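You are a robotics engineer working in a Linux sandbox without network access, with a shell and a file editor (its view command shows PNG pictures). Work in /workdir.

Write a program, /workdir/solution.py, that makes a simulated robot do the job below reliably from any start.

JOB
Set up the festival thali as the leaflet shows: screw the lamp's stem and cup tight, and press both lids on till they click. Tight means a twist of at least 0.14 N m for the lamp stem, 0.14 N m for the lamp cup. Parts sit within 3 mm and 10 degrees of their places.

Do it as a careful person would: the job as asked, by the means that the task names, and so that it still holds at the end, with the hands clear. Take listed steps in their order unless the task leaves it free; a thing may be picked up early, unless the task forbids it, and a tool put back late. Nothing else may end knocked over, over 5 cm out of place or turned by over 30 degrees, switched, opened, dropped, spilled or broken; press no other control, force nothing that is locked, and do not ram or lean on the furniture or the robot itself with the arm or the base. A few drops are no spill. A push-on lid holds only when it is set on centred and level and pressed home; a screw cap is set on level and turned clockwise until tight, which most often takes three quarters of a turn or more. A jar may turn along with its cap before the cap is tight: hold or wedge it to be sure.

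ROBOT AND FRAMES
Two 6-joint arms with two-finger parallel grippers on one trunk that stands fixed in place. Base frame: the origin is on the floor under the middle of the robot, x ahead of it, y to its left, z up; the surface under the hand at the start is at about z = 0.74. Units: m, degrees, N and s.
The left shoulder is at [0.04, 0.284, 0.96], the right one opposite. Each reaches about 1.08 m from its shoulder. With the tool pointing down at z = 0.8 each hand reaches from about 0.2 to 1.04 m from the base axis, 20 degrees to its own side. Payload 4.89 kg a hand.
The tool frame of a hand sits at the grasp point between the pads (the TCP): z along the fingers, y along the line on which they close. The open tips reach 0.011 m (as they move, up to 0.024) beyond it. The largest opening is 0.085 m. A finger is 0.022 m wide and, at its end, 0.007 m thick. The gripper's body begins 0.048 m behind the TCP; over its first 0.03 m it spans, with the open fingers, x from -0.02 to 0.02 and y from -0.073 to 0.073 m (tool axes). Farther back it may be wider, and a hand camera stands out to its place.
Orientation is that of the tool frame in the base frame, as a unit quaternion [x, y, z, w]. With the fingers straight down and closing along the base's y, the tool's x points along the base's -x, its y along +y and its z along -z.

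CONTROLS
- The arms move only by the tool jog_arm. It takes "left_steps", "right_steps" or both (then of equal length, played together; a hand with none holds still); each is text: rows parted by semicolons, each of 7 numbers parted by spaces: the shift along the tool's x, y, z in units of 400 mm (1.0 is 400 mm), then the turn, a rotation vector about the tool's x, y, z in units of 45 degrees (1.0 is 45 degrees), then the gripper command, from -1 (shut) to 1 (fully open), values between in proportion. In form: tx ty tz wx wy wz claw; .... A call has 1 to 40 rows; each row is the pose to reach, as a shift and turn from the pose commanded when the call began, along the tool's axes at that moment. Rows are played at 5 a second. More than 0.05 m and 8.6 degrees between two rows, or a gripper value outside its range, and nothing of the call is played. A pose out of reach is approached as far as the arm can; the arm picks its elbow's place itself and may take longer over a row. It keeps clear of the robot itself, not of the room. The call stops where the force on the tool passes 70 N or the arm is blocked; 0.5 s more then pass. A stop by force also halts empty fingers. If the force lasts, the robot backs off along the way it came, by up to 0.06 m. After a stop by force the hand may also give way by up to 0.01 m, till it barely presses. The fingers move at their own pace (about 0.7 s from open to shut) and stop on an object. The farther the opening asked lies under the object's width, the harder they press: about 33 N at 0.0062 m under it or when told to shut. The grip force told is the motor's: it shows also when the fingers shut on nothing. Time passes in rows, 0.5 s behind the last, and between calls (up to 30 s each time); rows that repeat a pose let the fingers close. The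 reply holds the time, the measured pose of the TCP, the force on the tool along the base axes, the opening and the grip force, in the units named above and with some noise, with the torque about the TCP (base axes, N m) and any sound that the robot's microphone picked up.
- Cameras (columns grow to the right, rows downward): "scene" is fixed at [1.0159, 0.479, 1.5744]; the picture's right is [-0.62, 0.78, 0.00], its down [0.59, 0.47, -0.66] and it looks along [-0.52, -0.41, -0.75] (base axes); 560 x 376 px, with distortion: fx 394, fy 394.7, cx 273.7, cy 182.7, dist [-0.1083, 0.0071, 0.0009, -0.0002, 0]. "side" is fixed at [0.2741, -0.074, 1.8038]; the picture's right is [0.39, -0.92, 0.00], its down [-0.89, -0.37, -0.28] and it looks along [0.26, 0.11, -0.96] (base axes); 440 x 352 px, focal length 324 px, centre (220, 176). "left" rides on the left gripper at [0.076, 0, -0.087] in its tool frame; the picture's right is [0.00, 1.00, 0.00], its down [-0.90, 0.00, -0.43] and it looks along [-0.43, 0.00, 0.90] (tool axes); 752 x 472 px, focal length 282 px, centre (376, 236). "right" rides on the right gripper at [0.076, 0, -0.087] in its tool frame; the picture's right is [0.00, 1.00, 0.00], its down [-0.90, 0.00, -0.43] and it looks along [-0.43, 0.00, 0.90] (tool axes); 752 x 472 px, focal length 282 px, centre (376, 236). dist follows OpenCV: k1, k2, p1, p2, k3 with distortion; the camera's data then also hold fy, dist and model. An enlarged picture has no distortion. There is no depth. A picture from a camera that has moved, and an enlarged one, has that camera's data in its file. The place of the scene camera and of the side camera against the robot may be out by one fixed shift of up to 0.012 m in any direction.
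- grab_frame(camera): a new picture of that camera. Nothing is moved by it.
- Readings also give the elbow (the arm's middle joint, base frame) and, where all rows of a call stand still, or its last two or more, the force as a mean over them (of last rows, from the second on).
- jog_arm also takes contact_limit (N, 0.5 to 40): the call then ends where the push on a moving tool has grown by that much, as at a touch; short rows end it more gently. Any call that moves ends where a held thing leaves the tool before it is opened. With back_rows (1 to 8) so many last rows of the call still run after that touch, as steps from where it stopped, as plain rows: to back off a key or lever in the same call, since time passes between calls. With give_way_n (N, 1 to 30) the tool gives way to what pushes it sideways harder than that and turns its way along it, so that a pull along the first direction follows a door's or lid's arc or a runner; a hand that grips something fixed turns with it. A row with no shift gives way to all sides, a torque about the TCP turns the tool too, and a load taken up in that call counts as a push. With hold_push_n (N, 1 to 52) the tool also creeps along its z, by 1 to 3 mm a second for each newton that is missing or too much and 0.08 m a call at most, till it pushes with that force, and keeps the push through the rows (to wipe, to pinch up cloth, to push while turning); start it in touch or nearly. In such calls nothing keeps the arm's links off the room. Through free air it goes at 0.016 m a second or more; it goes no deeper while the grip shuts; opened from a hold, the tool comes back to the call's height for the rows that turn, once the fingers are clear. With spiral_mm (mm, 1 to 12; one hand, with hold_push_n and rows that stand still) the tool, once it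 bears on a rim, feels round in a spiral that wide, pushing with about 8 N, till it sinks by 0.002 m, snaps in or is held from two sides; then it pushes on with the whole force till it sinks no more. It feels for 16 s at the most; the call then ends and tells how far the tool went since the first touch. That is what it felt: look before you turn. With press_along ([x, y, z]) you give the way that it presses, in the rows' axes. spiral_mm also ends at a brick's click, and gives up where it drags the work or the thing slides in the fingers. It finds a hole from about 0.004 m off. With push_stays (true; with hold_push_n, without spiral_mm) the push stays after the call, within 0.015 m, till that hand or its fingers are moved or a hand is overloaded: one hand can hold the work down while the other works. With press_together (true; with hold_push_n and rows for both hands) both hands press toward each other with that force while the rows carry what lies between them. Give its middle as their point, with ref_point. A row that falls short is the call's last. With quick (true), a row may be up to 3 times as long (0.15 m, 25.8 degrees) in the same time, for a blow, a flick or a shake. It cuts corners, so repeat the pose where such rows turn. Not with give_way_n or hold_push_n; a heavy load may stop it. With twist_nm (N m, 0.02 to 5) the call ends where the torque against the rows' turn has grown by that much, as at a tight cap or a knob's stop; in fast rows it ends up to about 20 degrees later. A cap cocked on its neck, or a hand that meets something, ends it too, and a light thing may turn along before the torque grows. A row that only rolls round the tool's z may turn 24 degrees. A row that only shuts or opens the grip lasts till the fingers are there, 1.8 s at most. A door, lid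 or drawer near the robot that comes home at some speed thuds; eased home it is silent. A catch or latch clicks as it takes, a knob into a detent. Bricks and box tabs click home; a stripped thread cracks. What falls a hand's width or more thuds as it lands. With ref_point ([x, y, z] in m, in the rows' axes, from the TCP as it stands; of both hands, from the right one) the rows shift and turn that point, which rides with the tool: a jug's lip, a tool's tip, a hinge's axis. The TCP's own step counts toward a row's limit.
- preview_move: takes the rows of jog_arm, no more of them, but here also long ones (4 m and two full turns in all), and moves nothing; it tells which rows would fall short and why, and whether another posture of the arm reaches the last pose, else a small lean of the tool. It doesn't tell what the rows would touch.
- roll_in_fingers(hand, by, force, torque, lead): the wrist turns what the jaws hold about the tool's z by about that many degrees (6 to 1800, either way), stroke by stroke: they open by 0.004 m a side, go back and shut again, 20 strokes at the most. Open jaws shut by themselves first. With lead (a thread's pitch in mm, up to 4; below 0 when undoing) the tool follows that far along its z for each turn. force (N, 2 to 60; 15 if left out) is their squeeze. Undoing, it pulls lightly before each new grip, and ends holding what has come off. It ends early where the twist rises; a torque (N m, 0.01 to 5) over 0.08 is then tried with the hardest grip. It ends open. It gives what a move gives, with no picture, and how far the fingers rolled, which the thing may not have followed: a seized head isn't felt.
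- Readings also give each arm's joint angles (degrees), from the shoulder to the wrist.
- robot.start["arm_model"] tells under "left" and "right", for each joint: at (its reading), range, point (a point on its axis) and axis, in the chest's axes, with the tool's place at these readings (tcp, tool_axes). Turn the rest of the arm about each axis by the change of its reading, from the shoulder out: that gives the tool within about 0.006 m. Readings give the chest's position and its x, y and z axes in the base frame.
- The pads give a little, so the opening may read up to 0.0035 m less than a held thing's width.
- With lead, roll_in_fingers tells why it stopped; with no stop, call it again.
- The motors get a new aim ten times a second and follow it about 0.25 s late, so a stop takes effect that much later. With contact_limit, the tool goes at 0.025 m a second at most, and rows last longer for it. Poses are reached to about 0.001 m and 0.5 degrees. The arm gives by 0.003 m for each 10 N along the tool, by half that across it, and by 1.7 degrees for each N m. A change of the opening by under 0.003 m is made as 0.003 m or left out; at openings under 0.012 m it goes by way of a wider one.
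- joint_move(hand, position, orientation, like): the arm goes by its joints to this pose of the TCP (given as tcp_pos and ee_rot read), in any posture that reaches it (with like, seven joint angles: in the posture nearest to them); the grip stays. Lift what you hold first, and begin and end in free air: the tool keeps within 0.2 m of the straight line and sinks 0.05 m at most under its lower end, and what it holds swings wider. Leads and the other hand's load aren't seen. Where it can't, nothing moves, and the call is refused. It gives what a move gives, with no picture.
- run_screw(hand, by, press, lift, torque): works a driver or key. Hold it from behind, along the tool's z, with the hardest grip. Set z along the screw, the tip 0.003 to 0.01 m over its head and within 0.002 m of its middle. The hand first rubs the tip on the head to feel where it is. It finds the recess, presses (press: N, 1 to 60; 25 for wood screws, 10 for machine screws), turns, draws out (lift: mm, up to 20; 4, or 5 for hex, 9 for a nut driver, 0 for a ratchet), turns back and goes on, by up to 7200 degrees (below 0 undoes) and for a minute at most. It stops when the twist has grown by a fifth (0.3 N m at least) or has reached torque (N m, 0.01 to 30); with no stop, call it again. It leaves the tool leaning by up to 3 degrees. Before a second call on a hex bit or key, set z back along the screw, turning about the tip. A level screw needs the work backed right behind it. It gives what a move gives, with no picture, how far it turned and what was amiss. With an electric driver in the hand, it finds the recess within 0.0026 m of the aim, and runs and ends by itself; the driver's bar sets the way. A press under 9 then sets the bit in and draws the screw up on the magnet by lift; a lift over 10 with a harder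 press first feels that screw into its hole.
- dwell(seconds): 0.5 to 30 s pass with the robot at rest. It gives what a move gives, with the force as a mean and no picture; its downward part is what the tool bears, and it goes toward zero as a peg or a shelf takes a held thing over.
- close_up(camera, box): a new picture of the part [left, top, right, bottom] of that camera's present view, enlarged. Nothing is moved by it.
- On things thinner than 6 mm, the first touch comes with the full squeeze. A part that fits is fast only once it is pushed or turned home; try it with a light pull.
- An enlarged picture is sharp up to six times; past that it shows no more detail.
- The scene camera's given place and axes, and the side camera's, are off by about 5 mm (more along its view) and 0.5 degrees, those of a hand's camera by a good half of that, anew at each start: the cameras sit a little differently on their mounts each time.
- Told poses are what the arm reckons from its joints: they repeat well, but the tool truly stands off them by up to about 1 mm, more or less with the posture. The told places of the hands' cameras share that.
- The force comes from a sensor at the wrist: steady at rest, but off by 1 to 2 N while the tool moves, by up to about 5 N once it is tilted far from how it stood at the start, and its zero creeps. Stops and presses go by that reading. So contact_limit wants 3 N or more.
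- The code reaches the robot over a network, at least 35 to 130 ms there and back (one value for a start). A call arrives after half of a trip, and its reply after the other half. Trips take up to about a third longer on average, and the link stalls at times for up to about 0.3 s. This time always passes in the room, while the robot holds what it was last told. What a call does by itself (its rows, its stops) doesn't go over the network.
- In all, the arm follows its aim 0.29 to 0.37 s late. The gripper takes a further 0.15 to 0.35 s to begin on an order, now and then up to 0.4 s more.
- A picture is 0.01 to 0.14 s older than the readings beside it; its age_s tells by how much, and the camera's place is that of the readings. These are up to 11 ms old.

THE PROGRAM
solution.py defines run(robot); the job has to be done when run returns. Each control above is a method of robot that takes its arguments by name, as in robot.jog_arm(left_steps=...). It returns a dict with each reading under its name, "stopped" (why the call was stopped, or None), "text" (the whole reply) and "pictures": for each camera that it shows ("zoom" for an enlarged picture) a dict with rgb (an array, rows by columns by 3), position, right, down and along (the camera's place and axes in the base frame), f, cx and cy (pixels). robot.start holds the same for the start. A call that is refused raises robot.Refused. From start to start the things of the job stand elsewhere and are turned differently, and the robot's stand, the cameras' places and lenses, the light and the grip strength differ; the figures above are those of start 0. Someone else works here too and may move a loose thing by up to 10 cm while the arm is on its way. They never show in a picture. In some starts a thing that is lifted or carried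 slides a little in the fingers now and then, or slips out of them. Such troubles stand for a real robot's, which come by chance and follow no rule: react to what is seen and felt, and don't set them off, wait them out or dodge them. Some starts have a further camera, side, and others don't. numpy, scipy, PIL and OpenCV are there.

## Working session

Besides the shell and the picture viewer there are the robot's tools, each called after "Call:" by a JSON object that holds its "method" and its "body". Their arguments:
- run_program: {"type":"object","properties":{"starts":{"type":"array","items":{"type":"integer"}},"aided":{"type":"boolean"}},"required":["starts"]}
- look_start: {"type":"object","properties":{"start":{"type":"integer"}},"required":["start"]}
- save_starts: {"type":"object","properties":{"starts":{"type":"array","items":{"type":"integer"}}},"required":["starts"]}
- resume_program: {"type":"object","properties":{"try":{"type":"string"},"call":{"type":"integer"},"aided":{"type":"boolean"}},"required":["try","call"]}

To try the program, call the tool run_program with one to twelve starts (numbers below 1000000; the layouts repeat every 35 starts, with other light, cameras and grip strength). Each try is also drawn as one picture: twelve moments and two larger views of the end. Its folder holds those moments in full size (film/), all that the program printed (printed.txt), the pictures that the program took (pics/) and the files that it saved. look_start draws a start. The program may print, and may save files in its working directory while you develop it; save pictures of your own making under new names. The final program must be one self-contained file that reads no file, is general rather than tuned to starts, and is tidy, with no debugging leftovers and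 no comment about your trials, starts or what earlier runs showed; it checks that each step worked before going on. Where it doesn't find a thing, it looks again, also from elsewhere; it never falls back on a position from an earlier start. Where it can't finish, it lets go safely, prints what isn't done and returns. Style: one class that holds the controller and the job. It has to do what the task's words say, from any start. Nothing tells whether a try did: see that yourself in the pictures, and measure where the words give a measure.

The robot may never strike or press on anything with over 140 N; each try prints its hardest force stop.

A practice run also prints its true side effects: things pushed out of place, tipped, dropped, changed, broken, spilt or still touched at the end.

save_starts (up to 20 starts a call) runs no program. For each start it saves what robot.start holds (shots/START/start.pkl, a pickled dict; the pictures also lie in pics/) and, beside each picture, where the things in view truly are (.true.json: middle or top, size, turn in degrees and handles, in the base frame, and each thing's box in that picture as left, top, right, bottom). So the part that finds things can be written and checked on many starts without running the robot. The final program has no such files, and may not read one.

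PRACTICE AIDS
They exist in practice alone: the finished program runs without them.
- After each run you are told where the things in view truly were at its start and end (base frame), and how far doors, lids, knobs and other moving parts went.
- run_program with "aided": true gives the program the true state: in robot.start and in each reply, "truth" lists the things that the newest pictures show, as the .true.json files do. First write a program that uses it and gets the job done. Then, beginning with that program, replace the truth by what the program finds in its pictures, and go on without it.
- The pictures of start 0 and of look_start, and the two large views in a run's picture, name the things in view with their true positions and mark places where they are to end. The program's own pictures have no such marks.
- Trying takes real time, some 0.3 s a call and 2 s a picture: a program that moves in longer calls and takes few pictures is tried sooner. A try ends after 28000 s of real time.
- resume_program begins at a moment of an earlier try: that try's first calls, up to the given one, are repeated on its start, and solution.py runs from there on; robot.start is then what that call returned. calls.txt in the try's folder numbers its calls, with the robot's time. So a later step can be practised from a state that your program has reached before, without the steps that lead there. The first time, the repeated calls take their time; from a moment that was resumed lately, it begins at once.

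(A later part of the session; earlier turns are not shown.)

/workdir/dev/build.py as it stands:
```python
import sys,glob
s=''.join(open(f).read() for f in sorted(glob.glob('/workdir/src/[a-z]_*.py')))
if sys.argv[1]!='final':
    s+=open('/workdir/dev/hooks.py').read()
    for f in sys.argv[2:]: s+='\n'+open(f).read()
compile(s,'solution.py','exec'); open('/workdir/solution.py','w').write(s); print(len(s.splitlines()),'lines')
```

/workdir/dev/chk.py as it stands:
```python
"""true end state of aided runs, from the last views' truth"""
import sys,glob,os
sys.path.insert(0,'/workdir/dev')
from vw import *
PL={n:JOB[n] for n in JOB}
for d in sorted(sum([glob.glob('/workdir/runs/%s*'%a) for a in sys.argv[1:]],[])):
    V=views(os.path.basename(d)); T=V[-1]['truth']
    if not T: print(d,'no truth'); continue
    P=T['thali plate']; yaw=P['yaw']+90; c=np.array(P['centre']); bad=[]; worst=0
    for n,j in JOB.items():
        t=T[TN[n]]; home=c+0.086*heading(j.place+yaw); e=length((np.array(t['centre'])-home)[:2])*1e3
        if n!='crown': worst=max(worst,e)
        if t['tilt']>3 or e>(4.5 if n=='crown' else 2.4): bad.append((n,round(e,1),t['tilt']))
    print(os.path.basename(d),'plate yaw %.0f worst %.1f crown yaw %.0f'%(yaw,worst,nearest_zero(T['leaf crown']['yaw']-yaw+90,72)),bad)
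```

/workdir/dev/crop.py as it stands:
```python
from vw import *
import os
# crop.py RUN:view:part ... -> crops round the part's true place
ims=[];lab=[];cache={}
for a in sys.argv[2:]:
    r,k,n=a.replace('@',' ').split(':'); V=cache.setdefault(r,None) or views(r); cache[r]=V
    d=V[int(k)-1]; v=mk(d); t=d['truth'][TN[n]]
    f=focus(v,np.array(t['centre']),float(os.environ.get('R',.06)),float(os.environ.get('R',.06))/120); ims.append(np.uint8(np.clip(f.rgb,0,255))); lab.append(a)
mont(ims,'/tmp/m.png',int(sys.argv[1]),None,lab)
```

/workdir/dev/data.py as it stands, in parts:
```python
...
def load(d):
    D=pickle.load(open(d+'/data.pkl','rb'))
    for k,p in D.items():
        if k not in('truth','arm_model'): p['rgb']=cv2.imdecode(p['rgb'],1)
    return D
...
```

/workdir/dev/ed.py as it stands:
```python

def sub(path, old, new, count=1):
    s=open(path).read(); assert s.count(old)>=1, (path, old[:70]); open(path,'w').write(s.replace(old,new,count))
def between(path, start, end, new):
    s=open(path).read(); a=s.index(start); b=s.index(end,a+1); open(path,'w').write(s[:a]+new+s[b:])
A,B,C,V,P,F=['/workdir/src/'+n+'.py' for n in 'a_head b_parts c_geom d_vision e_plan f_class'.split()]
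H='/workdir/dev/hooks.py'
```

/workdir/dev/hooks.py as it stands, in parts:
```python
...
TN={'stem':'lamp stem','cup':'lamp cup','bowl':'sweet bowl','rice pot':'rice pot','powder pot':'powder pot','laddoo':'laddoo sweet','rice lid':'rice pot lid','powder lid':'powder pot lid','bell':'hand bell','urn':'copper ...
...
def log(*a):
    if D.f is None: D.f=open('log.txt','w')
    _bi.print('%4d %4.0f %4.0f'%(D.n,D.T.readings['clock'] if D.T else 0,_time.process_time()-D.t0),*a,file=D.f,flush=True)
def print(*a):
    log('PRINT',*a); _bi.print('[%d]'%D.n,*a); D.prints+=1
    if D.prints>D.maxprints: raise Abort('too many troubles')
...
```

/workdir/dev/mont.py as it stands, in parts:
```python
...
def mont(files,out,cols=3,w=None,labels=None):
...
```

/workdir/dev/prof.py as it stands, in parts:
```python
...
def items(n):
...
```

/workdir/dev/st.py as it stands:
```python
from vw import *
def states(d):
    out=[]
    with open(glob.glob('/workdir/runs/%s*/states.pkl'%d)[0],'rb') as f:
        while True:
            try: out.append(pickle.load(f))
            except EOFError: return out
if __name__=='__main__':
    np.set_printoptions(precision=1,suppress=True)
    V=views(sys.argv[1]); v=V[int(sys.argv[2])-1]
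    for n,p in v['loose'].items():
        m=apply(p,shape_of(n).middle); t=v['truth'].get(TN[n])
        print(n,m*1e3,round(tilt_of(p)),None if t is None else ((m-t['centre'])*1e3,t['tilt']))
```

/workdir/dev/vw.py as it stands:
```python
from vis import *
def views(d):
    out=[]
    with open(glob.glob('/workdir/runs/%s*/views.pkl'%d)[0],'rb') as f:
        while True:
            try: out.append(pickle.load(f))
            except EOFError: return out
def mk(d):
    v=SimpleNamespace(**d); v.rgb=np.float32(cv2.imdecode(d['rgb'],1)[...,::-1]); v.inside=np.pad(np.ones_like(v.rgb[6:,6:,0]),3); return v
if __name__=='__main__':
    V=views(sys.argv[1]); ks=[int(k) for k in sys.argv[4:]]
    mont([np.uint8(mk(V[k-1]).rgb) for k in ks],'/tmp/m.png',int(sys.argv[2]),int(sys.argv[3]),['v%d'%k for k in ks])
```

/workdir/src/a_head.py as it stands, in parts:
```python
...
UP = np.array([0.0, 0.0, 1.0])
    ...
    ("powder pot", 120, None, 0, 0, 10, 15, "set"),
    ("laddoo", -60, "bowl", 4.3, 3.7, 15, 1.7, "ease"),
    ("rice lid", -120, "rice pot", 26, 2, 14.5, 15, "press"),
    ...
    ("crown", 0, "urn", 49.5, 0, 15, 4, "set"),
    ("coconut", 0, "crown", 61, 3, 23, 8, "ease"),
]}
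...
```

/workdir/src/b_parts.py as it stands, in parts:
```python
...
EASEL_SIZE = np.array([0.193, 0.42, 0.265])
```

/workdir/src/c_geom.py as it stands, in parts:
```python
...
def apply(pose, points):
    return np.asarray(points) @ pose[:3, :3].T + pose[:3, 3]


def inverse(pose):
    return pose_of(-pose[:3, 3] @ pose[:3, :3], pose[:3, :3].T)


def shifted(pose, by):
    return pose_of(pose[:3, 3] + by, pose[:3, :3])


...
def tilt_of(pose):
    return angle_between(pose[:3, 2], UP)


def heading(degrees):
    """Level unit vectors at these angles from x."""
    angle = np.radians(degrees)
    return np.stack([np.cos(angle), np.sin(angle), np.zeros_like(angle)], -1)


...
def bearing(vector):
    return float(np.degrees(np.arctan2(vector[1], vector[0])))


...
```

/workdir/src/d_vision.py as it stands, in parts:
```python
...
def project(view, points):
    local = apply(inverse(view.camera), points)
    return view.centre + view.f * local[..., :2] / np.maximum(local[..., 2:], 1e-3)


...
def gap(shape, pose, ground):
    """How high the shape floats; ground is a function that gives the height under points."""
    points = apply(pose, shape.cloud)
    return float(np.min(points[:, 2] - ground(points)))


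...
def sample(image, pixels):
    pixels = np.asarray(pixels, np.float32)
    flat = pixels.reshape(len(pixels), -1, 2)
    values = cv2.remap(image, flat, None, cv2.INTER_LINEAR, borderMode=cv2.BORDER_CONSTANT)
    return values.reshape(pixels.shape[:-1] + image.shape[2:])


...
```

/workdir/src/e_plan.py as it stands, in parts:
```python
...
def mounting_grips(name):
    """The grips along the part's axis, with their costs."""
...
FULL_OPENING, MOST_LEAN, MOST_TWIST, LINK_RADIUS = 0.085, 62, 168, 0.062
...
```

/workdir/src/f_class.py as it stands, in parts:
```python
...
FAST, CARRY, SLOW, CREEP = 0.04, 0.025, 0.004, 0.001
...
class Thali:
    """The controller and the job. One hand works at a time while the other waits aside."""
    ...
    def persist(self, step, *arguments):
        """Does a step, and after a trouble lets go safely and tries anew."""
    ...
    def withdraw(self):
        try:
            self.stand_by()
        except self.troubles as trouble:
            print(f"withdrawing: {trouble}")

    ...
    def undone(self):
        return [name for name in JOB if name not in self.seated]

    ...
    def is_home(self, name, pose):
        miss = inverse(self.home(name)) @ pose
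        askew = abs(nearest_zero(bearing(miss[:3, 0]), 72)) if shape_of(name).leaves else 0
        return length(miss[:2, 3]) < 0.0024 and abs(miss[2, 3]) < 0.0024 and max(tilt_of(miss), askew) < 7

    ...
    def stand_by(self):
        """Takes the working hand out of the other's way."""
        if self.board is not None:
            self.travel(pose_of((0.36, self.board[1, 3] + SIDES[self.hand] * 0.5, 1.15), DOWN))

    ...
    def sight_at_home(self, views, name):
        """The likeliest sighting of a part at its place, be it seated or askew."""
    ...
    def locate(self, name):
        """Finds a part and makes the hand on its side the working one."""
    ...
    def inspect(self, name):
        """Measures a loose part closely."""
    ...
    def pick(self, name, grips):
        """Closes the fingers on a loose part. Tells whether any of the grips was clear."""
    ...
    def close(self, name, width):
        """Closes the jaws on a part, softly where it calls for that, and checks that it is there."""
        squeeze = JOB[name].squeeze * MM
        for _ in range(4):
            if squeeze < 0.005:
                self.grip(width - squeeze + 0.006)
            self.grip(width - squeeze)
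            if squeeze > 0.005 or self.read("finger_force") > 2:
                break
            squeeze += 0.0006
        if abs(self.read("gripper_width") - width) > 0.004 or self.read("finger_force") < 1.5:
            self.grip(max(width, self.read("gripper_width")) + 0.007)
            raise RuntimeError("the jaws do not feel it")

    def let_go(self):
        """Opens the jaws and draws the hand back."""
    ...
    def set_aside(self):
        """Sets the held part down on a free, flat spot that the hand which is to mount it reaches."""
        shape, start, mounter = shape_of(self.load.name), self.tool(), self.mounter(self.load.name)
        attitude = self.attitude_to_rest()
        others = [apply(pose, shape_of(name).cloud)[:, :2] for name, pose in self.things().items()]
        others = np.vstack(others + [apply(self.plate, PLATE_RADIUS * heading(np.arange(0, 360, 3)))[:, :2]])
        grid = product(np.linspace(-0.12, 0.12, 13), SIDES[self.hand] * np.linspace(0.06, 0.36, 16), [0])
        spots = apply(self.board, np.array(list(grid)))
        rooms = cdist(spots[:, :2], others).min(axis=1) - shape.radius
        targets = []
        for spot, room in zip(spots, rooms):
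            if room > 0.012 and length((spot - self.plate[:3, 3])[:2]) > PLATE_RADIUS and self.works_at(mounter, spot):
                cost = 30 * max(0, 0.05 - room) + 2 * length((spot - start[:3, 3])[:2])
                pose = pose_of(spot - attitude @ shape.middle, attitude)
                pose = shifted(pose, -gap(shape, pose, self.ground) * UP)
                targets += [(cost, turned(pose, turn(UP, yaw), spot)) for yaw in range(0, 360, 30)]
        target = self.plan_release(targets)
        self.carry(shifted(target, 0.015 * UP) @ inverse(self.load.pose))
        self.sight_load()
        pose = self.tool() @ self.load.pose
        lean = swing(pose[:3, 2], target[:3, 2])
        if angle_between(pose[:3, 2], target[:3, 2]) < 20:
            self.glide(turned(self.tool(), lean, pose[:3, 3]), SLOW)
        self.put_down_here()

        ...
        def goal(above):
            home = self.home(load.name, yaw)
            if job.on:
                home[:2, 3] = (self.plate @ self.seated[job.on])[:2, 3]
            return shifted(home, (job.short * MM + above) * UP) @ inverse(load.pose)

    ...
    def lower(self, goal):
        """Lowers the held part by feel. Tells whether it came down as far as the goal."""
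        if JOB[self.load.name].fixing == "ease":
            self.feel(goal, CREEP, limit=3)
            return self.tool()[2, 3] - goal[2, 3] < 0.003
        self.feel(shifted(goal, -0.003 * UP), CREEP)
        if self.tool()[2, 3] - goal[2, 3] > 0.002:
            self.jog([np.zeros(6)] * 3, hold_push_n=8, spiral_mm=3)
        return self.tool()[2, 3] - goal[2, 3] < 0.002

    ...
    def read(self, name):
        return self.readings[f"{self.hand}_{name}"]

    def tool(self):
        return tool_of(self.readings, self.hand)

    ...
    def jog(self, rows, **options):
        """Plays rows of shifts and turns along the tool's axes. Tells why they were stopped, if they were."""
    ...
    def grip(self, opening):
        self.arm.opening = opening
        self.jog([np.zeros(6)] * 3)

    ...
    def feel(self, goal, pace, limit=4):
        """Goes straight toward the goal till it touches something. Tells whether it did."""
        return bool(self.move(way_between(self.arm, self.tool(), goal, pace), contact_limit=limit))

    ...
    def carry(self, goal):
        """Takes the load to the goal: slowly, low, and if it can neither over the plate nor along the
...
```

```bash
cd /workdir/dev && cat > /tmp/e6.py <<'EOF'
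import sys; sys.path.insert(0,'/workdir/dev')
from ed import *
between(F,'''        start, routes = self.tool(), [[]]''','''        return [[np.append(spot[:2]''','''        start, entry = self.tool(), bearing((goal - self.plate)[:2, 3])
        grid = product((-0.12, -0.04, 0.04, 0.12), np.linspace(-0.36, 0.36, 9), [0])
        routes = [[]] + [[spot] for spot in apply(self.board, list(grid))]
        routes += [self.plate[:3, 3] + 0.175 * heading(entry + step * np.arange(count, -1, -1))
                   for step, count in product((-35, 35), range(5 * bool(self.load)))]
''')
EOF
python3 /tmp/e6.py; cat > /tmp/lad.py <<'EOF'
import sys; sys.path.insert(0,'/workdir/dev')
from vw import *
import os
np.set_printoptions(precision=1,suppress=True)
for d in sorted(glob.glob('/workdir/runs/02[05]*')):
    V=views(os.path.basename(d)); v=V[-1]; T=v['truth']; P=T['thali plate']; c=np.array(P['centre'])
    home=c+0.086*heading(-60+P['yaw']+90); l=np.array(T['laddoo sweet']['centre']); b=np.array(T['sweet bowl']['centre'])
    S=v['seated']; h=0.086*heading(-60)
    L=[x for x in open(d+'/log.txt') if 'fol laddoo' in x or 'seat ' in x or 'lowered' in x]
    i=max(k for k,x in enumerate(L) if 'lowered' in x and 'laddoo' in L[k-1])
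    print(os.path.basename(d)[4:],'true lad-home',(l-home)[:2]*1e3,'bowl-home',(b-home)[:2]*1e3,'seen',(S['laddoo'][:3,3]-h)[:2]*1e3,(S['bowl'][:3,3]-h)[:2]*1e3,'| inhand',L[i-1].split('err')[1].strip()[:20],L[i].split('lowered')[1].strip())
EOF
python3 /tmp/lad.py
```

```text
start37 true lad-home [1.3 0.2] bowl-home [1.3 0.2] seen [0.7 0.3] [0.4 0. ] | inhand [-1.4  0.9 -1.5] tru [0.2 0.3 0.2] True
start45 true lad-home [ 1.  -1.5] bowl-home [ 0.  -0.5] seen [ 0.8 -0.6] [-0.2 -0. ] | inhand [-0.2  0.3  1.3] tru [-0.  -0.4  0. ] True
start47 true lad-home [-0.   0.5] bowl-home [-0.   0.5] seen [-0.   0.3] [-0.7  0.4] | inhand [-0.7  0.2 -0.4] tru [ 0.2 -0.3  0.9] True
start48 true lad-home [1.  0.5] bowl-home [ 1.  -0.5] seen [0.7 0.8] [-0.4  0.2] | inhand [-0.7  1.  -0.6] tru [0.5 0.6 0.7] True
start62 true lad-home [ 0.  -0.5] bowl-home [ 1.  -0.5] seen [-0.4  0.4] [-0.2  0.2] | inhand [ 0.3  0.  -1. ] tru [0.1 0.1 0.2] True
start63 true lad-home [0.  0.5] bowl-home [-1.  -0.5] seen [0.3 0.6] [-0.8  0. ] | inhand [0.1 0.3 0.8] true t [ 0.1  0.1 -0.2] True
start66 true lad-home [1.3 1.2] bowl-home [0.3 0.2] seen [0.9 0.9] [-0.7 -0. ] | inhand [-0.  -0.6 -0.9] tru [ 0.6 -0.1 -0.2] True
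start67 true lad-home [-0.  -1.5] bowl-home [-0.  -0.5] seen [ 0.5 -0.8] [-0.5 -0. ] | inhand [-0.5  0.2 -1.3] tru [ 0.  -0.   0.6] True
start69 true lad-home [ 0.  -0.5] bowl-home [ 0.  -0.5] seen [ 0.1 -0.6] [0.3 0. ] | inhand [ 0.7 -0.2 -0.4] tru [-0.7 -0.3  0. ] True
start73 true lad-home [ 1.  -0.5] bowl-home [0.  0.5] seen [ 1.1 -0.1] [-0.3  0.5] | inhand [-0.4  0.2 -0. ] tru [-0.2  0.1  0.4] True
start36 true lad-home [ 2.  -0.5] bowl-home [-0.  -1.5] seen [1.2 0.2] [ 0.  -0.4] | inhand [ 0.1  0.3 -0.2] tru [ 0.9  0.  -0.2] True
start39 true lad-home [ 1.  -2.5] bowl-home [ 0.  -0.5] seen [ 1.  -1.5] [ 0.1 -0.4] | inhand [ 1.  -1.1 -1.5] tru [0.9 0.1 1.8] True
start40 true lad-home [ 1.  -0.5] bowl-home [ 1.  -0.5] seen [0.8 0.3] [0.2 0.1] | inhand [0.7 0.3 1. ] true t [ 0.2 -0.1 -0.1] True
start41 true lad-home [-0.   0.5] bowl-home [-0.  -0.5] seen [0.  0.7] [0.1 0.1] | inhand [ 0.  -0.   0.3] tru [0.3 0.4 0.1] True
start42 true lad-home [-0.7 -0.8] bowl-home [ 0.3 -0.8] seen [-0.5 -0.1] [-0.  -0.1] | inhand [-0.  -0.1 -1.3] tru [ 0.3 -0.1  0.5] True
start43 true lad-home [0.  0.5] bowl-home [ 0.  -0.5] seen [0.5 0.6] [-0.6  0.3] | inhand [-1.  -0.2 -0.6] tru [ 0.5 -0.1  0.6] True
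start46 true lad-home [-0.   0.5] bowl-home [-0.   0.5] seen [0.3 1. ] [-0.3  0.6] | inhand [-0.1  0.1 -0.6] tru [ 0.4 -0.6 -0.3] True
start47 true lad-home [-0.   1.5] bowl-home [-1.   0.5] seen [1.1 1.4] [-0.  1.] | inhand [-1.2  0.3 -0.6] tru [-0.5 -0.4  0.6] True
start49 true lad-home [0.3 0.2] bowl-home [0.3 0.2] seen [-0.1  0. ] [-0.2  0.3] | inhand [-0.2 -0.1 -0.5] tru [ 0.4 -0.2  0.3] True
start50 true lad-home [-0.7  1.2] bowl-home [0.3 0.2] seen [-1.1  1.6] [-0.8  0.1] | inhand [0.5 0.1 1.3] true t [-0.2 -0.3  0.1] True
start51 true lad-home [ 0.  -1.5] bowl-home [-1.  -0.5] seen [ 0.1 -0.6] [-0.2 -0.3] | inhand [ 0.1 -0.3  0. ] tru [0.1 0.2 0.4] True
start52 true lad-home [ 1.  -0.5] bowl-home [-0.   0.5] seen [ 0.9 -0.3] [-0.   0.2] | inhand [ 0.5 -0.1 -0.9] tru [ 0.2 -0.3 -0.1] True
```

```bash
cd /workdir/dev && cat ../runs/02[05]*/log.txt | grep -o "heard.*" | cut -c1-60 | sort | uniq -c | sort -rn | head; echo laddoo forces; for r in ../runs/02[05]*; do awk '/install/{p=$0} p~/laddoo/ && /closed/{printf "%s ", $6} p~/laddoo/ && /jog/{for(i=1;i<=NF;i++) if($i=="w" && $(i+2)>m) m=$(i+2)} END{printf "max %s | ", m}' $r/log.txt; done; echo; echo torques; for r in ../runs/02[05]*; do awk '/ torque /{a=b;b=$5} /confirm .* (stem|cup)/{printf "%s/%s ", a,b} /audit/{exit} END{printf "| "}' $r/log.txt; done; cat > /tmp/leaf.py <<'EOF'
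import sys; sys.path.insert(0,'/workdir/dev')
from vw import *
import os
ims=[];lab=[];seen=set()
for d in sorted(glob.glob('/workdir/runs/0[12]*_start*'))[::-1]:
    lay=int(d.split('start')[1])%35
    if lay in seen or not os.path.exists(d+'/views.pkl'): continue
    V=views(os.path.basename(d)); E=V[-1].get('easel')
    if E is None or len(V)<30: continue
    u,w=np.meshgrid(np.linspace(.5,-.5,300),np.linspace(1,0,200)); pts=apply(E,np.stack([-.5+.5*w,u,w],-1)*EASEL_SIZE)
    best=None
    for v in V:
        if v['f']>300: continue
        s=SimpleNamespace(**v); px=project(s,pts[::10,::10]); ins=((px>0)&(px<(752,472))).all(-1).mean()
        area=cv2.contourArea(cv2.convexHull(np.float32(px.reshape(-1,2))))
        sc=area*(ins>.97)+ins
        if best is None or sc>best[0]: best=sc,v
    v=mk(best[1]); ims.append(np.uint8(sample(v.rgb,project(v,pts)))); lab.append('L%d %.0f'%(lay,best[0])); seen.add(lay)
print(sorted(seen)); mont(ims,'/tmp/m.png',5,None,lab)
EOF
python3 /tmp/leaf.py
```

```text
     44 heard: snap
laddoo forces
3.5 max 4.3 | 4.5 max 5.4 | 5.3 max 5.6 | 4.4 max 13.5 | 5.5 max 5.8 | 5.4 max 5.6 | 4.2 max 4.2 | 3.5 max 3.6 | 4.7 max 5.0 | 4.4 max 5.2 | 4.5 max 5.4 | 5.3 max 16.0 | 3.9 max 4.3 | 3.9 max 4.1 | 6.3 max 7.0 | 5.2 max 5.3 | 3.6 max 4.3 | 5.7 max 15.5 | 4.6 max 4.9 | 3.9 max 4.8 | 4.1 max 4.6 | 4.3 3.3 4.2 max 4.7 | 
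torques
0.185/0.240 0.210/0.245 | 0.215/0.220 0.195/0.245 | 0.220/0.220 0.215/0.225 | 0.215/0.230 0.215/0.230 | 0.225/0.235 0.220/0.230 | 0.240/0.240 0.200/0.245 | 0.175/0.190 0.185/0.220 | 0.225/0.240 0.205/0.230 | 0.205/0.245 | 0.210/0.210 0.200/0.215 | 0.225/0.220 0.220/0.220 | | 0.230/0.235 0.220/0.235 | 0.215/0.240 0.215/0.220 | 0.205/0.230 0.205/0.210 | 0.195/0.245 0.225/0.255 | 0.200/0.235 0.220/0.240 | 0.220/0.225 0.210/0.235 | 0.195/0.225 0.200/0.220 | 0.215/0.245 0.240/0.255 | 0.210/0.225 | 0.215/0.220 0.200/0.235 | [1, 2, 3, 4, 5, 6, 7, 8, 9, 10, 11, 12, 13, 14, 15, 16, 17, 19, 21, 27, 28, 31, 32, 34]
```

View /tmp/m.png

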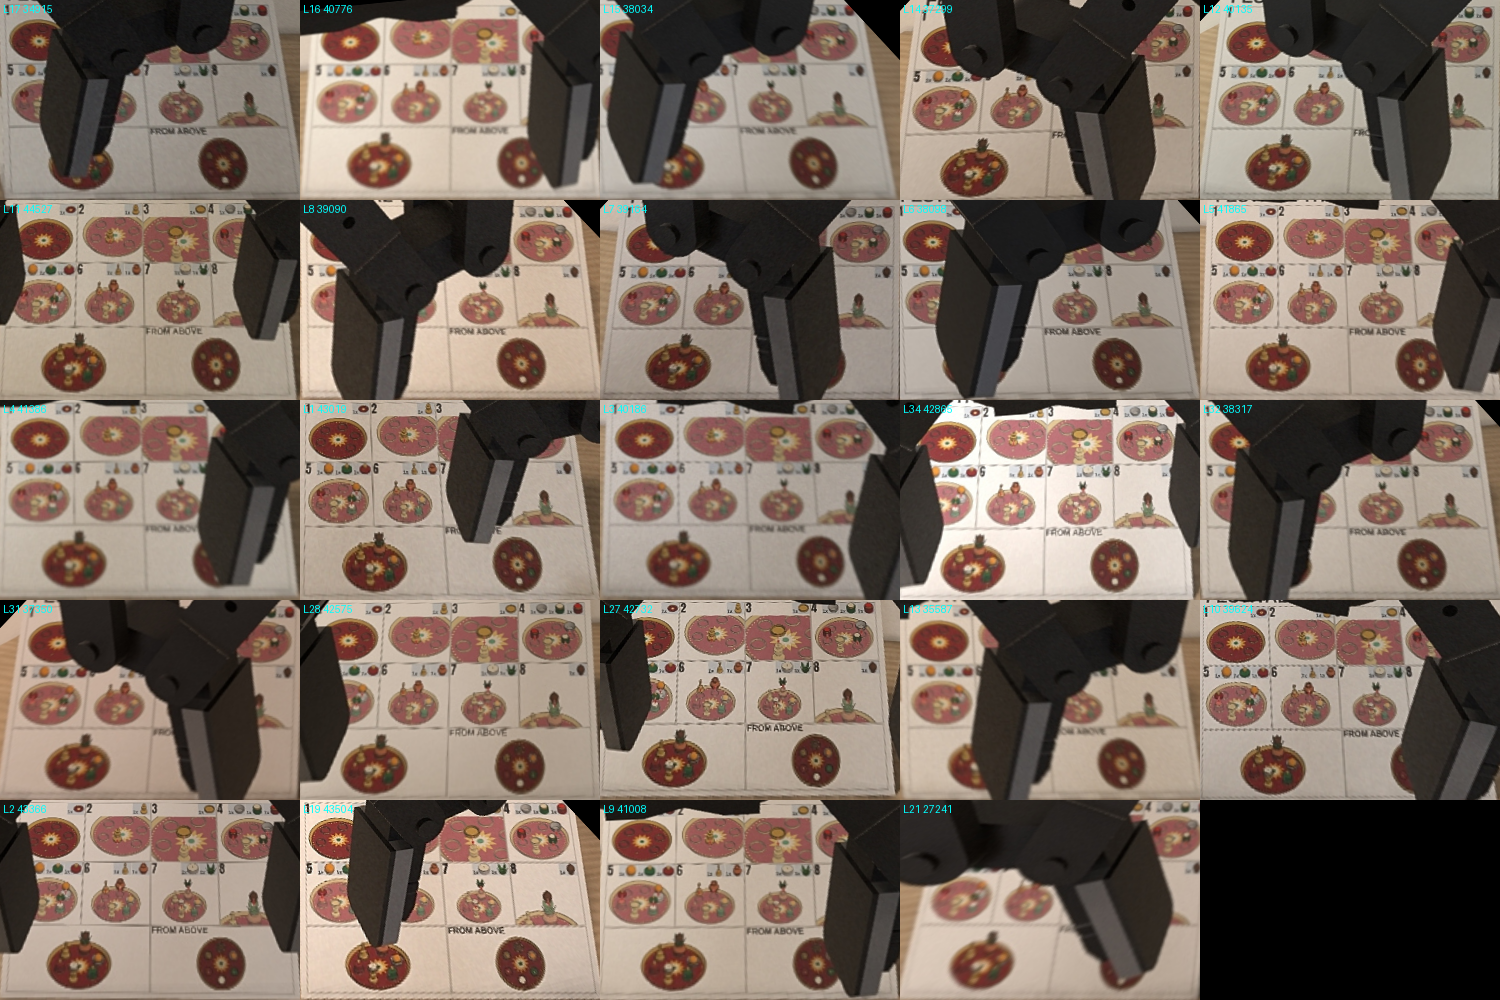

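```bash
cd /workdir/dev && for r in 020_start48 025_start39 025_start47 025_start42; do echo $r; awk '/install/{p=$0} p~/laddoo/' ../runs/$r/log.txt | grep -A40 "closed" | grep "closed\|jog\|lowered\|held" | sed -E 's/ +/ /g; s/.contact_limit.: [0-9.]+//' | cut -c1-120 | tail -7; done
```

```text
020_start48
 378 765 95 jog {} [ 820.1 -139.5 812.7] F [0.2, 0.1, -0.3] w 0.0357 4.6 | | 
 379 769 95 jog {} [791.1 -76.9 837.2] F [0.1, -0.1, 0.2] w 0.0357 4.5 | | 
 380 773 95 jog {} [777.5 -54. 828.1] F [-0.3, 0.5, 0.2] w 0.0357 4.0 | | 
 381 775 95 held [ 1.1 0.5 37.5] lean 0.3 bias -0.3
 386 780 96 jog {} [777.8 -54.1 801.5] F [0.0, -0.2, 0.2] w 0.0357 4.4 | | 
 387 785 96 jog {} [778.2 -53.2 799.9] F [0.0, -0.2, 0.7] w 0.0357 13.5 | | 
 387 787 96 lowered [0.5 0.6 0.7] True
025_start39
 437 854 82 jog {} [ 720.1 -180.4 818. ] F [-0.2, -1.4, 0.3] w 0.0353 4.4 | | 
 438 858 82 jog {} [ 684.6 -116.8 836.5] F [0.3, -0.7, 0.4] w 0.0353 4.2 | | 
 439 862 82 jog {} [ 678.3 -104.8 827.3] F [-0.9, 0.2, 0.3] w 0.0353 4.5 | | 
 440 864 82 held [ 0.7 -0.2 37.3] lean 0.1 bias -0.6
 445 868 83 jog {} [ 678.9 -106. 801.4] F [-0.4, -0.3, 0.8] w 0.0353 4.2 | | 
 446 874 83 jog {} [ 679.6 -105.4 800. ] F [-0.3, -1.3, 1.6] w 0.0353 16.0 | stopped in row 4 (right hand): the force on
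 446 875 83 lowered [0.9 0.1 1.8] True
025_start47
 406 785 98 jog {} [745.5 -67.7 802.2] F [0.4, -0.5, 0.3] w 0.0352 5.5 | | 
 407 789 98 jog {} [733.1 3.4 837.7] F [0.1, -0.4, 0.7] w 0.0352 6.1 | | 
 408 793 98 jog {} [724.6 45.9 828.9] F [0.1, -0.1, 0.8] w 0.0352 6.0 | | 
 409 796 99 held [ 0.1 0.4 37.8] lean 0.2 bias -0.8
 414 800 99 jog {} [725.7 45.7 803.8] F [0.5, 0.1, 0.7] w 0.0352 5.4 | | 
 415 805 99 jog {} [725.4 45.2 800. ] F [-0.5, -0.2, 2.6] w 0.0352 15.5 | stopped in row 5 (right hand): the force on th
 415 807 99 lowered [-0.5 -0.4 0.6] True
025_start42
 393 822 86 jog {} [ 677.1 -110.7 836.8] F [-0.5, -0.5, 0.1] w 0.0352 6.0 | | 
 394 826 86 jog {} [670.3 -53.5 837.3] F [-0.8, -0.5, 0.3] w 0.0352 6.5 | | 
 395 829 86 jog {} [670.7 -55. 828.7] F [-0.3, -0.3, 0.7] w 0.0352 5.5 | | 
 396 831 86 held [-0.2 -0. 38.8] lean 0.1 bias -0.3
 401 835 87 jog {} [671. -54.8 803.1] F [0.0, -0.1, 0.6] w 0.0352 5.8 | | 
 402 840 87 jog {} [671. -54.9 800.1] F [0.0, -0.4, 1.1] w 0.0352 6.1 | | 
 402 842 87 lowered [ 0.3 -0.1 0.5] True
```

```bash
cd /workdir/dev && cat > /tmp/e7.py <<'EOF'
import sys; sys.path.insert(0,'/workdir/dev')
from ed import *
sub(A,'("laddoo", -60, "bowl", 4.3, 3.7, 15, 1.7, "ease")','("laddoo", -60, "bowl", 4.3, 5.5, 15, 1.2, "ease")')
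sub(A,'("coconut", 0, "crown", 61, 3, 23, 8, "ease")','("coconut", 0, "crown", 61, 4, 23, 8, "ease")')
sub(F,'''            self.feel(goal, CREEP, limit=3)
            return self.tool()[2, 3] - goal[2, 3] < 0.003
        self.feel(shifted(goal, -0.003 * UP), CREEP)
        if self.tool()[2, 3] - goal[2, 3] > 0.002:
            self.jog([np.zeros(6)] * 3, hold_push_n=8, spiral_mm=3)
''','''            self.feel(goal, CREEP, limit=3)
        else:
            self.feel(shifted(goal, -0.003 * UP), CREEP)
            if self.tool()[2, 3] - goal[2, 3] > 0.002:
                self.jog([np.zeros(6)] * 3, hold_push_n=8, spiral_mm=3)
''')
sub(F,'''self.read("finger_force") > 2:
                break
            squeeze += 0.0006''','''self.read("finger_force") > 2.4:
                break
            squeeze += 0.0005''')
sub(F,'''        for _ in range(4):
            if squeeze < 0.005:''','''        for _ in range(5):
            if squeeze < 0.005:''')
EOF
python3 /tmp/e7.py; grep -n "install\|prepare" ../runs/025_start43/log.txt | head -2; cat > x3.py <<'EOF'
RESUME=('025_start43',66)
def main(T):
    for name in ('laddoo','tea light','crown'):
        T.locate(name); T.inspect(name); T.pick(name,mounting_grips(name))
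        w=T.load.width; f=T.load.force; load,T.load=T.load,None
        T.grip(0); T.grip(0); print(name,w,f,'->',T.read('gripper_width'),T.read('finger_force'),T.readings['text'].partition('heard')[2])
        T.grip(w+0.012); T.load=load; T.let_go()
    T.withdraw()
EOF
python3 - <<'EOF'
from st import *
print([n for n,s in states('025_start43')][:4])
EOF
cd ..; python3 dev/build.py dev dev/x3.py
```

```text
193:  68  115   74 install right stem
261: 178  365   82 install left cup
[68, 71, 75, 101]
2016 lines
```

```bash
cd /workdir && sed -i "s/'025_start43',66/'025_start43',68/" dev/x3.py && python3 dev/build.py dev dev/x3.py
```

```text
2016 lines
```

Call:
{"method": "resume_program", "body": {"try": "025_start43", "call": 68, "aided": true}}

```text
start 43: the program ran to its end; ended at 261 s after 71 calls; force stops 0; side effects: none; picture: runs/026_start43/film.png
truly, at the start (base frame, m): tea light middle [0.585, -0.347, 0.748], turned -143.0 degrees; powder pot middle [0.476, -0.209, 0.765], turned 169.0 degrees; rice pot middle [0.729, 0.5, 0.765], turned 104.0 degrees; copper urn middle [0.715, -0.085, 0.778], turned -90.0 degrees; leaf crown middle [0.464, 0.358, 0.771], turned -176.0 degrees; model coconut middle [0.74, -0.16, 0.775], turned 5.0 degrees; hand bell middle [0.714, -0.269, 0.787], turned 80.0 degrees; sweet bowl middle [0.498, 0.569, 0.751], turned -121.0 degrees; laddoo sweet middle [0.591, -0.133, 0.767], turned -58.0 degrees; lamp stem middle [0.803, 0.453, 0.758], turned 21.0 degrees; lamp cup middle [0.55, 0.345, 0.758], turned 107.0 degrees; powder pot lid middle [0.496, 0.464, 0.762], turned -170.0 degrees; rice pot lid middle [0.604, -0.268, 0.762], turned 6.0 degrees; thali plate middle [0.635, 0.12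, 0.757], turned -90.0 degrees; green project board middle [0.625, 0.12, 0.744], turned -90.0 degrees; thali leaflet middle [0.956, 0.11, 0.873], turned -106.0 degrees
truly, at the end (base frame, m): tea light middle [0.585, -0.347, 0.748], turned -143.0 degrees; powder pot middle [0.476, -0.209, 0.765], turned 169.0 degrees; rice pot middle [0.729, 0.5, 0.765], turned 104.0 degrees; copper urn middle [0.715, -0.085, 0.778], turned -90.0 degrees; leaf crown middle [0.464, 0.358, 0.771], turned -176.0 degrees; model coconut middle [0.74, -0.16, 0.775], turned 5.0 degrees; hand bell middle [0.714, -0.269, 0.787], turned 80.0 degrees; sweet bowl middle [0.498, 0.569, 0.751], turned -121.0 degrees; laddoo sweet middle [0.591, -0.132, 0.767], turned -59.0 degrees; lamp stem middle [0.803, 0.453, 0.758], turned 21.0 degrees; lamp cup middle [0.55, 0.345, 0.758], turned 107.0 degrees; powder pot lid middle [0.496, 0.464, 0.762], turned -170.0 degrees; rice pot lid middle [0.604, -0.268, 0.762], turned 6.0 degrees
[88] laddoo 0.0352 4.4 -> 0.0352 22.4 
[111] tea light 0.0377 7.0 -> 0.0374 22.5 
[135] crown 0.0525 18.6 -> 0.0525 24.5
```

```bash
cd /workdir; cat > dev/x4.py <<'EOF'
RESUME=('025_start41',688)
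def main(T):
    T.load=None; T.arms['left'].opening=FULL_OPENING
    T.hand='left'; T.stand_by(); T.hand='right'
    for _ in range(10):
        if T.upset or T.undone(): T.persist(T.advance)
    T.withdraw(); print(T.undone())
EOF
python3 dev/build.py dev dev/x4.py
```

```text
2015 lines
```

Call:
{"method": "resume_program", "body": {"try": "025_start41", "call": 688, "aided": true}}

```text
start 41: the program ran to its end; ended at 1721 s after 207 calls; force stops 0; side effects: none; picture: runs/027_start41/film.png
truly, at the start (base frame, m): tea light middle [0.518, -0.159, 0.757], turned 148.0 degrees; powder pot middle [0.645, -0.394, 0.756], turned 94.0 degrees; rice pot middle [0.498, 0.155, 0.761], turned 105.0 degrees; copper urn middle [0.627, -0.147, 0.778], turned 47.0 degrees; leaf crown middle [0.74, 0.355, 0.771], turned 45.0 degrees; model coconut middle [0.779, -0.281, 0.775], turned 169.0 degrees; hand bell middle [0.71, -0.122, 0.787], turned 118.0 degrees; sweet bowl middle [0.649, 0.332, 0.76], turned -7.0 degrees; laddoo sweet middle [0.705, -0.265, 0.767], turned 102.0 degrees; lamp stem middle [0.824, 0.426, 0.764], turned 48.0 degrees; lamp cup middle [0.553, 0.268, 0.758], turned -108.0 degrees; powder pot lid middle [0.525, 0.472, 0.759], turned 101.0 degrees; rice pot lid middle [0.878, -0.178, 0.753], turned 89.0 degrees; thali plate middle [0.685, 0.07, 0.757], turned -90.0 degrees; green project board middle [0.675, 0.07, 0.744], turned -90.0 degrees; thali leaflet middle [0.993, 0.093, 0.873], turned -93.0 degrees
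truly, at the end (base frame, m): tea light middle [0.598, 0.07, 0.826], turned -129.0 degrees; powder pot middle [0.641, 0.144, 0.77], turned 130.0 degrees; rice pot middle [0.641, -0.005, 0.77], turned 86.0 degrees; copper urn middle [0.769, 0.069, 0.783], turned 50.0 degrees; leaf crown middle [0.771, 0.071, 0.826], turned 54.0 degrees; model coconut middle [0.769, 0.069, 0.841], turned -155.0 degrees; hand bell middle [0.727, 0.144, 0.792], turned 146.0 degrees; sweet bowl middle [0.727, -0.006, 0.765], turned -31.0 degrees; laddoo sweet middle [0.727, -0.005, 0.777], turned 128.0 degrees; lamp stem middle [0.598, 0.069, 0.784], turned 48.0 degrees; lamp cup middle [0.598, 0.069, 0.816], turned -131.0 degrees; powder pot lid middle [0.641, 0.144, 0.793], turned 141.0 degrees; rice pot lid middle [0.641, -0.005, 0.793], turned 110.0 degrees
[733] tea light: there is no room for the hand
[733] setting down: there is no room for the hand
[753] tea light: there is no room for the hand
[753] setting down: there is no room for the hand
[895] []
```

```bash
cd /workdir && dev/lg 027_start41 688 830 | grep -v "jog\| fol \|plate" | cut -c1-130; cd dev; python3 chk.py 027
```

```text
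689 install right tea light
692 rec tea light v2 e0.68 p1.55 ev1.20 sure 4 [ 577.6 -150.6 757.6] tilt 0 err [ 0.6 -1.6 0.6] tt 180
692 rec coconut v2 e0.55 p0.43 ev0.44 sure 4 [ 577.9 -153.9 776.4] tilt 0 err [-201.1 127.1 1.4] tt 0
695 inspect right tea light
699 rec tea light v7 e0.74 p1.42 ev1.25 sure 4 [ 576.3 -149.4 756.4] tilt 0 err [-0.7 -0.4 -0.6] tt 180
699 grip None
699 grip lean 40 slope 0.00 w 37.8 open 56 twist 16 phi 140 rest 90
709 held [ 1.7 0.1 14.4] lean 139.0 bias 2.0
709 set_aside right
713 held [ 0.8 -0.3 16.9] lean 140.7 bias 2.0
714 put_down_here right
719 inspect right tea light
723 rec tea light v12 e0.71 p1.39 ev0.80 sure 6 [ 574.8 -146.5 768.1] tilt 91 err [-1.2 -0.5 0.1] tt 90
723 grip None
723 grip lean 41 slope 0.00 w 37.8 open 56 twist 17 phi 50 rest 0
733 held [-14.3 1.4 24.8] lean 42.7 bias -2.0
733 set_aside right
733 PRINT tea light: there is no room for the hand
733 set_aside right
733 PRINT setting down: there is no room for the hand
733 put_down_here right
737 install right tea light
739 inspect right tea light
743 rec tea light v17 e0.75 p1.38 ev0.87 sure 6 [ 575.1 -147.2 768. ] tilt 89 err [-0.9 -0.2 0. ] tt 90
743 grip None
743 grip lean 41 slope 0.00 w 37.8 open 56 twist 17 phi 50 rest 0
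753 held [-14. 1.3 24.9] lean 43.3 bias -1.8
753 set_aside right
753 PRINT tea light: there is no room for the hand
753 set_aside right
753 PRINT setting down: there is no room for the hand
753 put_down_here right
757 install right tea light
759 inspect right tea light
763 rec tea light v22 e0.74 p1.49 ev0.98 sure 6 [ 575.1 -147.4 768.1] tilt 91 err [-0.9 -0.4 0.1] tt 90
763 grip None
763 grip lean 51 slope 0.00 w 37.8 open 56 twist 15 phi 40 rest 0
775 held [-8.9 0.1 29.2] lean 39.6 bias -0.5
775 set_aside right
780 held [-8.3 0.1 28.9] lean 39.6 bias -0.5
781 put_down_here right
786 inspect right tea light
790 rec tea light v27 e0.71 p1.43 ev1.19 sure 4 [ 595.7 -150.1 757.8] tilt 0 err [-0.3 -0.1 0.8] tt 0
790 grip lean 0 slope 0.00 w 37.8 open 56 twist 29 phi 0 rest None
802 held [-0.3 -0. 30.1] lean 0.7 bias -1.2
802 seat right
807 held [-0.4 0. 30.2] lean 1.6 bias -1.2
810 lowered [ 0.7 0.3 -1.2] True
813 confirm right tea light
817 rec tea light v33 e0.51 p1.44 ev0.80 sure 4 [597.5 69.2 828.2] tilt 0 err [-0.5 -0.8 2.2] tt 0
817 SEATED tea light [-1.5 1.5 -1.2] tilt 6.6
817 install right crown
820 inspect left crown
824 rec crown v36 e0.77 p1.76 ev1.99 sure 4 [738.2 353.2 770.1] tilt 0 err [-1.8 -1.8 -0.9] tt 0
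824 grip lean 0 slope 0.00 w 52.3 open 70 twist 14 phi 0 rest None
027_start41 plate yaw 0 worst 1.0 crown yaw 0 []
```

```bash
cd /workdir/dev && cat > /tmp/e8.py <<'EOF'
import sys; sys.path.insert(0,'/workdir/dev')
from ed import *
sub(F,'pose = shifted(pose, -gap(shape, pose, self.ground) * UP)\n                targets','pose = shifted(pose, (0.003 - gap(shape, pose, self.ground)) * UP)\n                targets')
sub(F,'self.carry(shifted(target, 0.015 * UP) @','self.carry(shifted(target, 0.012 * UP) @')
EOF
python3 /tmp/e8.py; cat ../runs/02[05]*/log.txt | grep SEATED | python3 -c "
import sys,re,collections,numpy as np
D=collections.defaultdict(list)
for l in sys.stdin:
    m=re.search(r'SEATED (.*) \[(.*)\] tilt (.*)',l); v=[float(x) for x in m[2].split()]; D[m[1]].append((np.hypot(v[0],v[1]),v[2],float(m[3])))
for k,v in D.items():
    v=np.array(v); print('%-11s n%d lat %.1f max %.1f | z %.1f..%.1f | tilt max %.1f'%(k,len(v),v[:,0].mean(),v[:,0].max(),v[:,1].min(),v[:,1].max(),v[:,2].max()))
"; cat > conf.py <<'EOF'
from vw import *
import re,os
from multiprocessing import Pool
np.set_printoptions(precision=1,suppress=True)
NAME=sys.argv[1]
def job(d):
    L=open(d+'/log.txt').read().splitlines(); ks=[]
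    for i,l in enumerate(L):
        if re.search('confirm \w+ '+NAME+'$',l):
            for m in L[i+1:i+5]:
                g=re.search(r'fol %s v(\d+)'%NAME,m)
                if g: ks.append(int(g[1])); break
    V=views(os.path.basename(d)); out=[]
    for k in ks:
        v=V[k-1]; vs=[mk(v),mk(V[k-2])]; X=Thali.__new__(Thali); X.plate=V[min(k,len(V)-1)]['plate']; X.board=v['board']; X.loose=v['loose']; X.seated=v['seated']
        s=X.sight_at_home(vs,NAME); miss=inverse(X.home(NAME))@s.pose
        out.append('%s v%d e%.2f p%.2f %s %s tilt %.1f true %s %s'%(os.path.basename(d),k,s.edges,s.paint,s.sure,miss[:3,3]*1e3,tilt_of(miss),v['truth'].get(TN[NAME],{}).get('tilt'),'' if X.is_home(NAME,s.pose) else 'NOT HOME'))
    return out
if __name__=='__main__':
    with Pool(2) as p:
        for o in p.map(job,sorted(sum([glob.glob('/workdir/runs/%s*'%a) for a in sys.argv[2:]],[]))):
            for l in o: print(l)
EOF
python3 conf.py "tea light" 020 025 027 2>/dev/null
```

```text
stem        n22 lat 0.3 max 0.5 | z -0.5..0.7 | tilt max 0.2
cup         n22 lat 0.4 max 0.7 | z -0.5..0.5 | tilt max 1.9
bowl        n22 lat 0.5 max 1.0 | z 0.3..1.0 | tilt max 1.0
rice pot    n22 lat 0.5 max 1.0 | z -0.3..0.6 | tilt max 1.8
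powder pot  n22 lat 0.5 max 1.8 | z -0.9..0.7 | tilt max 2.5
laddoo      n24 lat 0.9 max 1.9 | z 0.7..1.9 | tilt max 0.0
rice lid    n22 lat 0.5 max 1.0 | z -0.6..-0.0 | tilt max 0.3
powder lid  n22 lat 0.5 max 1.0 | z -0.5..0.2 | tilt max 1.0
bell        n22 lat 0.5 max 0.8 | z -0.8..0.4 | tilt max 0.5
urn         n22 lat 0.4 max 1.2 | z -0.7..0.1 | tilt max 0.6
tea light   n23 lat 1.0 max 1.6 | z -2.1..-0.1 | tilt max 5.2
crown       n23 lat 0.6 max 1.1 | z -1.8..-0.6 | tilt max 0.8
coconut     n21 lat 0.8 max 1.6 | z -1.1..-0.1 | tilt max 0.2
020_start37 v169 e0.70 p1.15 True [-0.3  1.3 -0.6] tilt 2.9 true 0 
020_start45 v204 e0.67 p1.35 True [-0.6  1.  -0.7] tilt 3.6 true 0 
020_start47 v156 e0.72 p1.26 True [-0.6  1.4 -1.1] tilt 4.2 true 0 
020_start48 v148 e0.71 p1.30 True [ 0.   0.2 -0.9] tilt 2.8 true 0 
020_start62 v148 e0.61 p1.48 True [ 0.2 -0.3 -0.1] tilt 0.0 true 0 
020_start63 v158 e0.73 p1.04 True [-0.9  1.2 -0.4] tilt 4.1 true 0 
020_start66 v158 e0.68 p1.09 True [-0.   1.2 -0.5] tilt 2.8 true 0 
020_start67 v161 e0.70 p1.18 True [ 0.3  0.7 -0.2] tilt 4.6 true 0 
020_start69 v297 e0.62 p1.10 True [-1.4  0.5 -0.3] tilt 5.3 true 0 
020_start73 v173 e0.73 p1.47 True [ 0.1 -0.3 -2.1] tilt 0.0 true 180 
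025_start36 v160 e0.74 p1.34 True [-0.3  1.5 -1.1] tilt 1.8 true 0 
025_start39 v167 e0.69 p1.41 True [ 0.2  0.7 -0.7] tilt 2.4 true 0 
025_start40 v159 e0.72 p1.47 True [-0.9  1.4 -1.4] tilt 4.6 true 0 
025_start41 v173 e0.75 p1.49 True [ 0.1  1.  -1.9] tilt 3.6 true 180 
025_start41 v195 e0.65 p1.51 True [ 0.1 -1.3 -0.8] tilt 0.0 true 180 
025_start42 v147 e0.70 p1.47 True [-0.5  1.1 -1.4] tilt 3.9 true 0 
025_start43 v148 e0.71 p1.40 True [ 0.1  1.2 -0.8] tilt 2.6 true 0 
025_start46 v155 e0.67 p1.46 True [-0.7  0.7 -1.5] tilt 3.4 true 0 
025_start47 v157 e0.65 p1.43 True [ 0.4  0.5 -0.7] tilt 0.0 true 0 
025_start49 v153 e0.68 p1.44 True [ 0.   0.2 -0.7] tilt 0.0 true 0 
025_start50 v151 e0.71 p1.39 True [-0.6  1.3 -0.8] tilt 2.3 true 0 
025_start51 v155 e0.61 p1.47 True [-0.6  0.6 -0.6] tilt 0.0 true 0 
025_start52 v167 e0.70 p1.48 True [-0.   0.1 -0.8] tilt 2.4 true 0 
027_start41 v33 e0.62 p1.50 True [-1.2  1.5 -0.9] tilt 5.7 true 0 
```

```bash
cd /workdir/dev && sed -i 's/^FRILLS = .*/FRILLS = {"laddoo": 13.5, "tea light": 14}/' ../src/b_parts.py && python3 conf.py "tea light" 020 025 027 2>/dev/null | cut -c1-90; R=.032 python3 crop.py 6 027_start41:33:tea@light 027_start41:32:tea@light 020_start69:297:tea@light 020_start69:296:tea@light 025_start40:159:tea@light 025_start40:158:tea@light
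```

```text
020_start37 v169 e0.71 p1.17 True [-0.5  1.6 -0.7] tilt 3.7 true 0 
020_start45 v204 e0.71 p1.37 True [-0.9  1.2 -0.6] tilt 4.6 true 0 
020_start47 v156 e0.73 p1.25 True [-0.7  1.4 -1.1] tilt 4.4 true 0 
020_start48 v148 e0.72 p1.32 True [-0.   0.2 -0.9] tilt 3.0 true 0 
020_start62 v148 e0.60 p1.47 True [ 0.3 -0.3 -0.1] tilt 0.0 true 0 
020_start63 v158 e0.74 p1.02 True [-0.9  1.2 -0.4] tilt 4.0 true 0 
020_start66 v158 e0.68 p1.14 True [-0.2  1.5 -0.5] tilt 4.1 true 0 
020_start67 v161 e0.69 p1.18 True [ 0.1  0.7 -0.2] tilt 5.0 true 0 
020_start69 v297 e0.64 p1.10 True [-1.4  0.3 -0.2] tilt 5.1 true 0 
020_start73 v173 e0.73 p1.46 True [ 0.1 -0.3 -2.1] tilt 0.0 true 180 
025_start36 v160 e0.76 p1.36 True [-0.3  1.6 -1.1] tilt 2.1 true 0 
025_start39 v167 e0.68 p1.43 True [ 0.2  0.8 -0.7] tilt 2.6 true 0 
025_start40 v159 e0.72 p1.49 True [-1.   0.9 -1.1] tilt 3.8 true 0 
025_start41 v173 e0.75 p1.49 True [-0.   0.9 -1.8] tilt 3.5 true 180 
025_start41 v195 e0.64 p1.51 True [ 0.1 -1.3 -0.7] tilt 0.0 true 180 
025_start42 v147 e0.71 p1.48 True [-0.5  0.8 -1.3] tilt 3.4 true 0 
025_start43 v148 e0.69 p1.43 True [-0.   1.4 -0.9] tilt 3.1 true 0 
025_start46 v155 e0.65 p1.45 True [-0.7  0.4 -1.3] tilt 3.3 true 0 
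025_start47 v157 e0.68 p1.44 True [ 0.3  1.7 -1.5] tilt 4.1 true 0 
025_start49 v153 e0.73 p1.42 True [-0.4  1.  -1. ] tilt 3.0 true 0 
025_start50 v151 e0.72 p1.40 True [-0.7  1.4 -0.8] tilt 2.8 true 0 
025_start51 v155 e0.67 p1.53 True [-1.2  1.7 -0.9] tilt 4.6 true 0 
025_start52 v167 e0.69 p1.48 True [-0.1  0.2 -0.9] tilt 2.7 true 0 
027_start41 v33 e0.62 p1.50 True [-1.3  1.5 -0.9] tilt 6.1 true 0 
```

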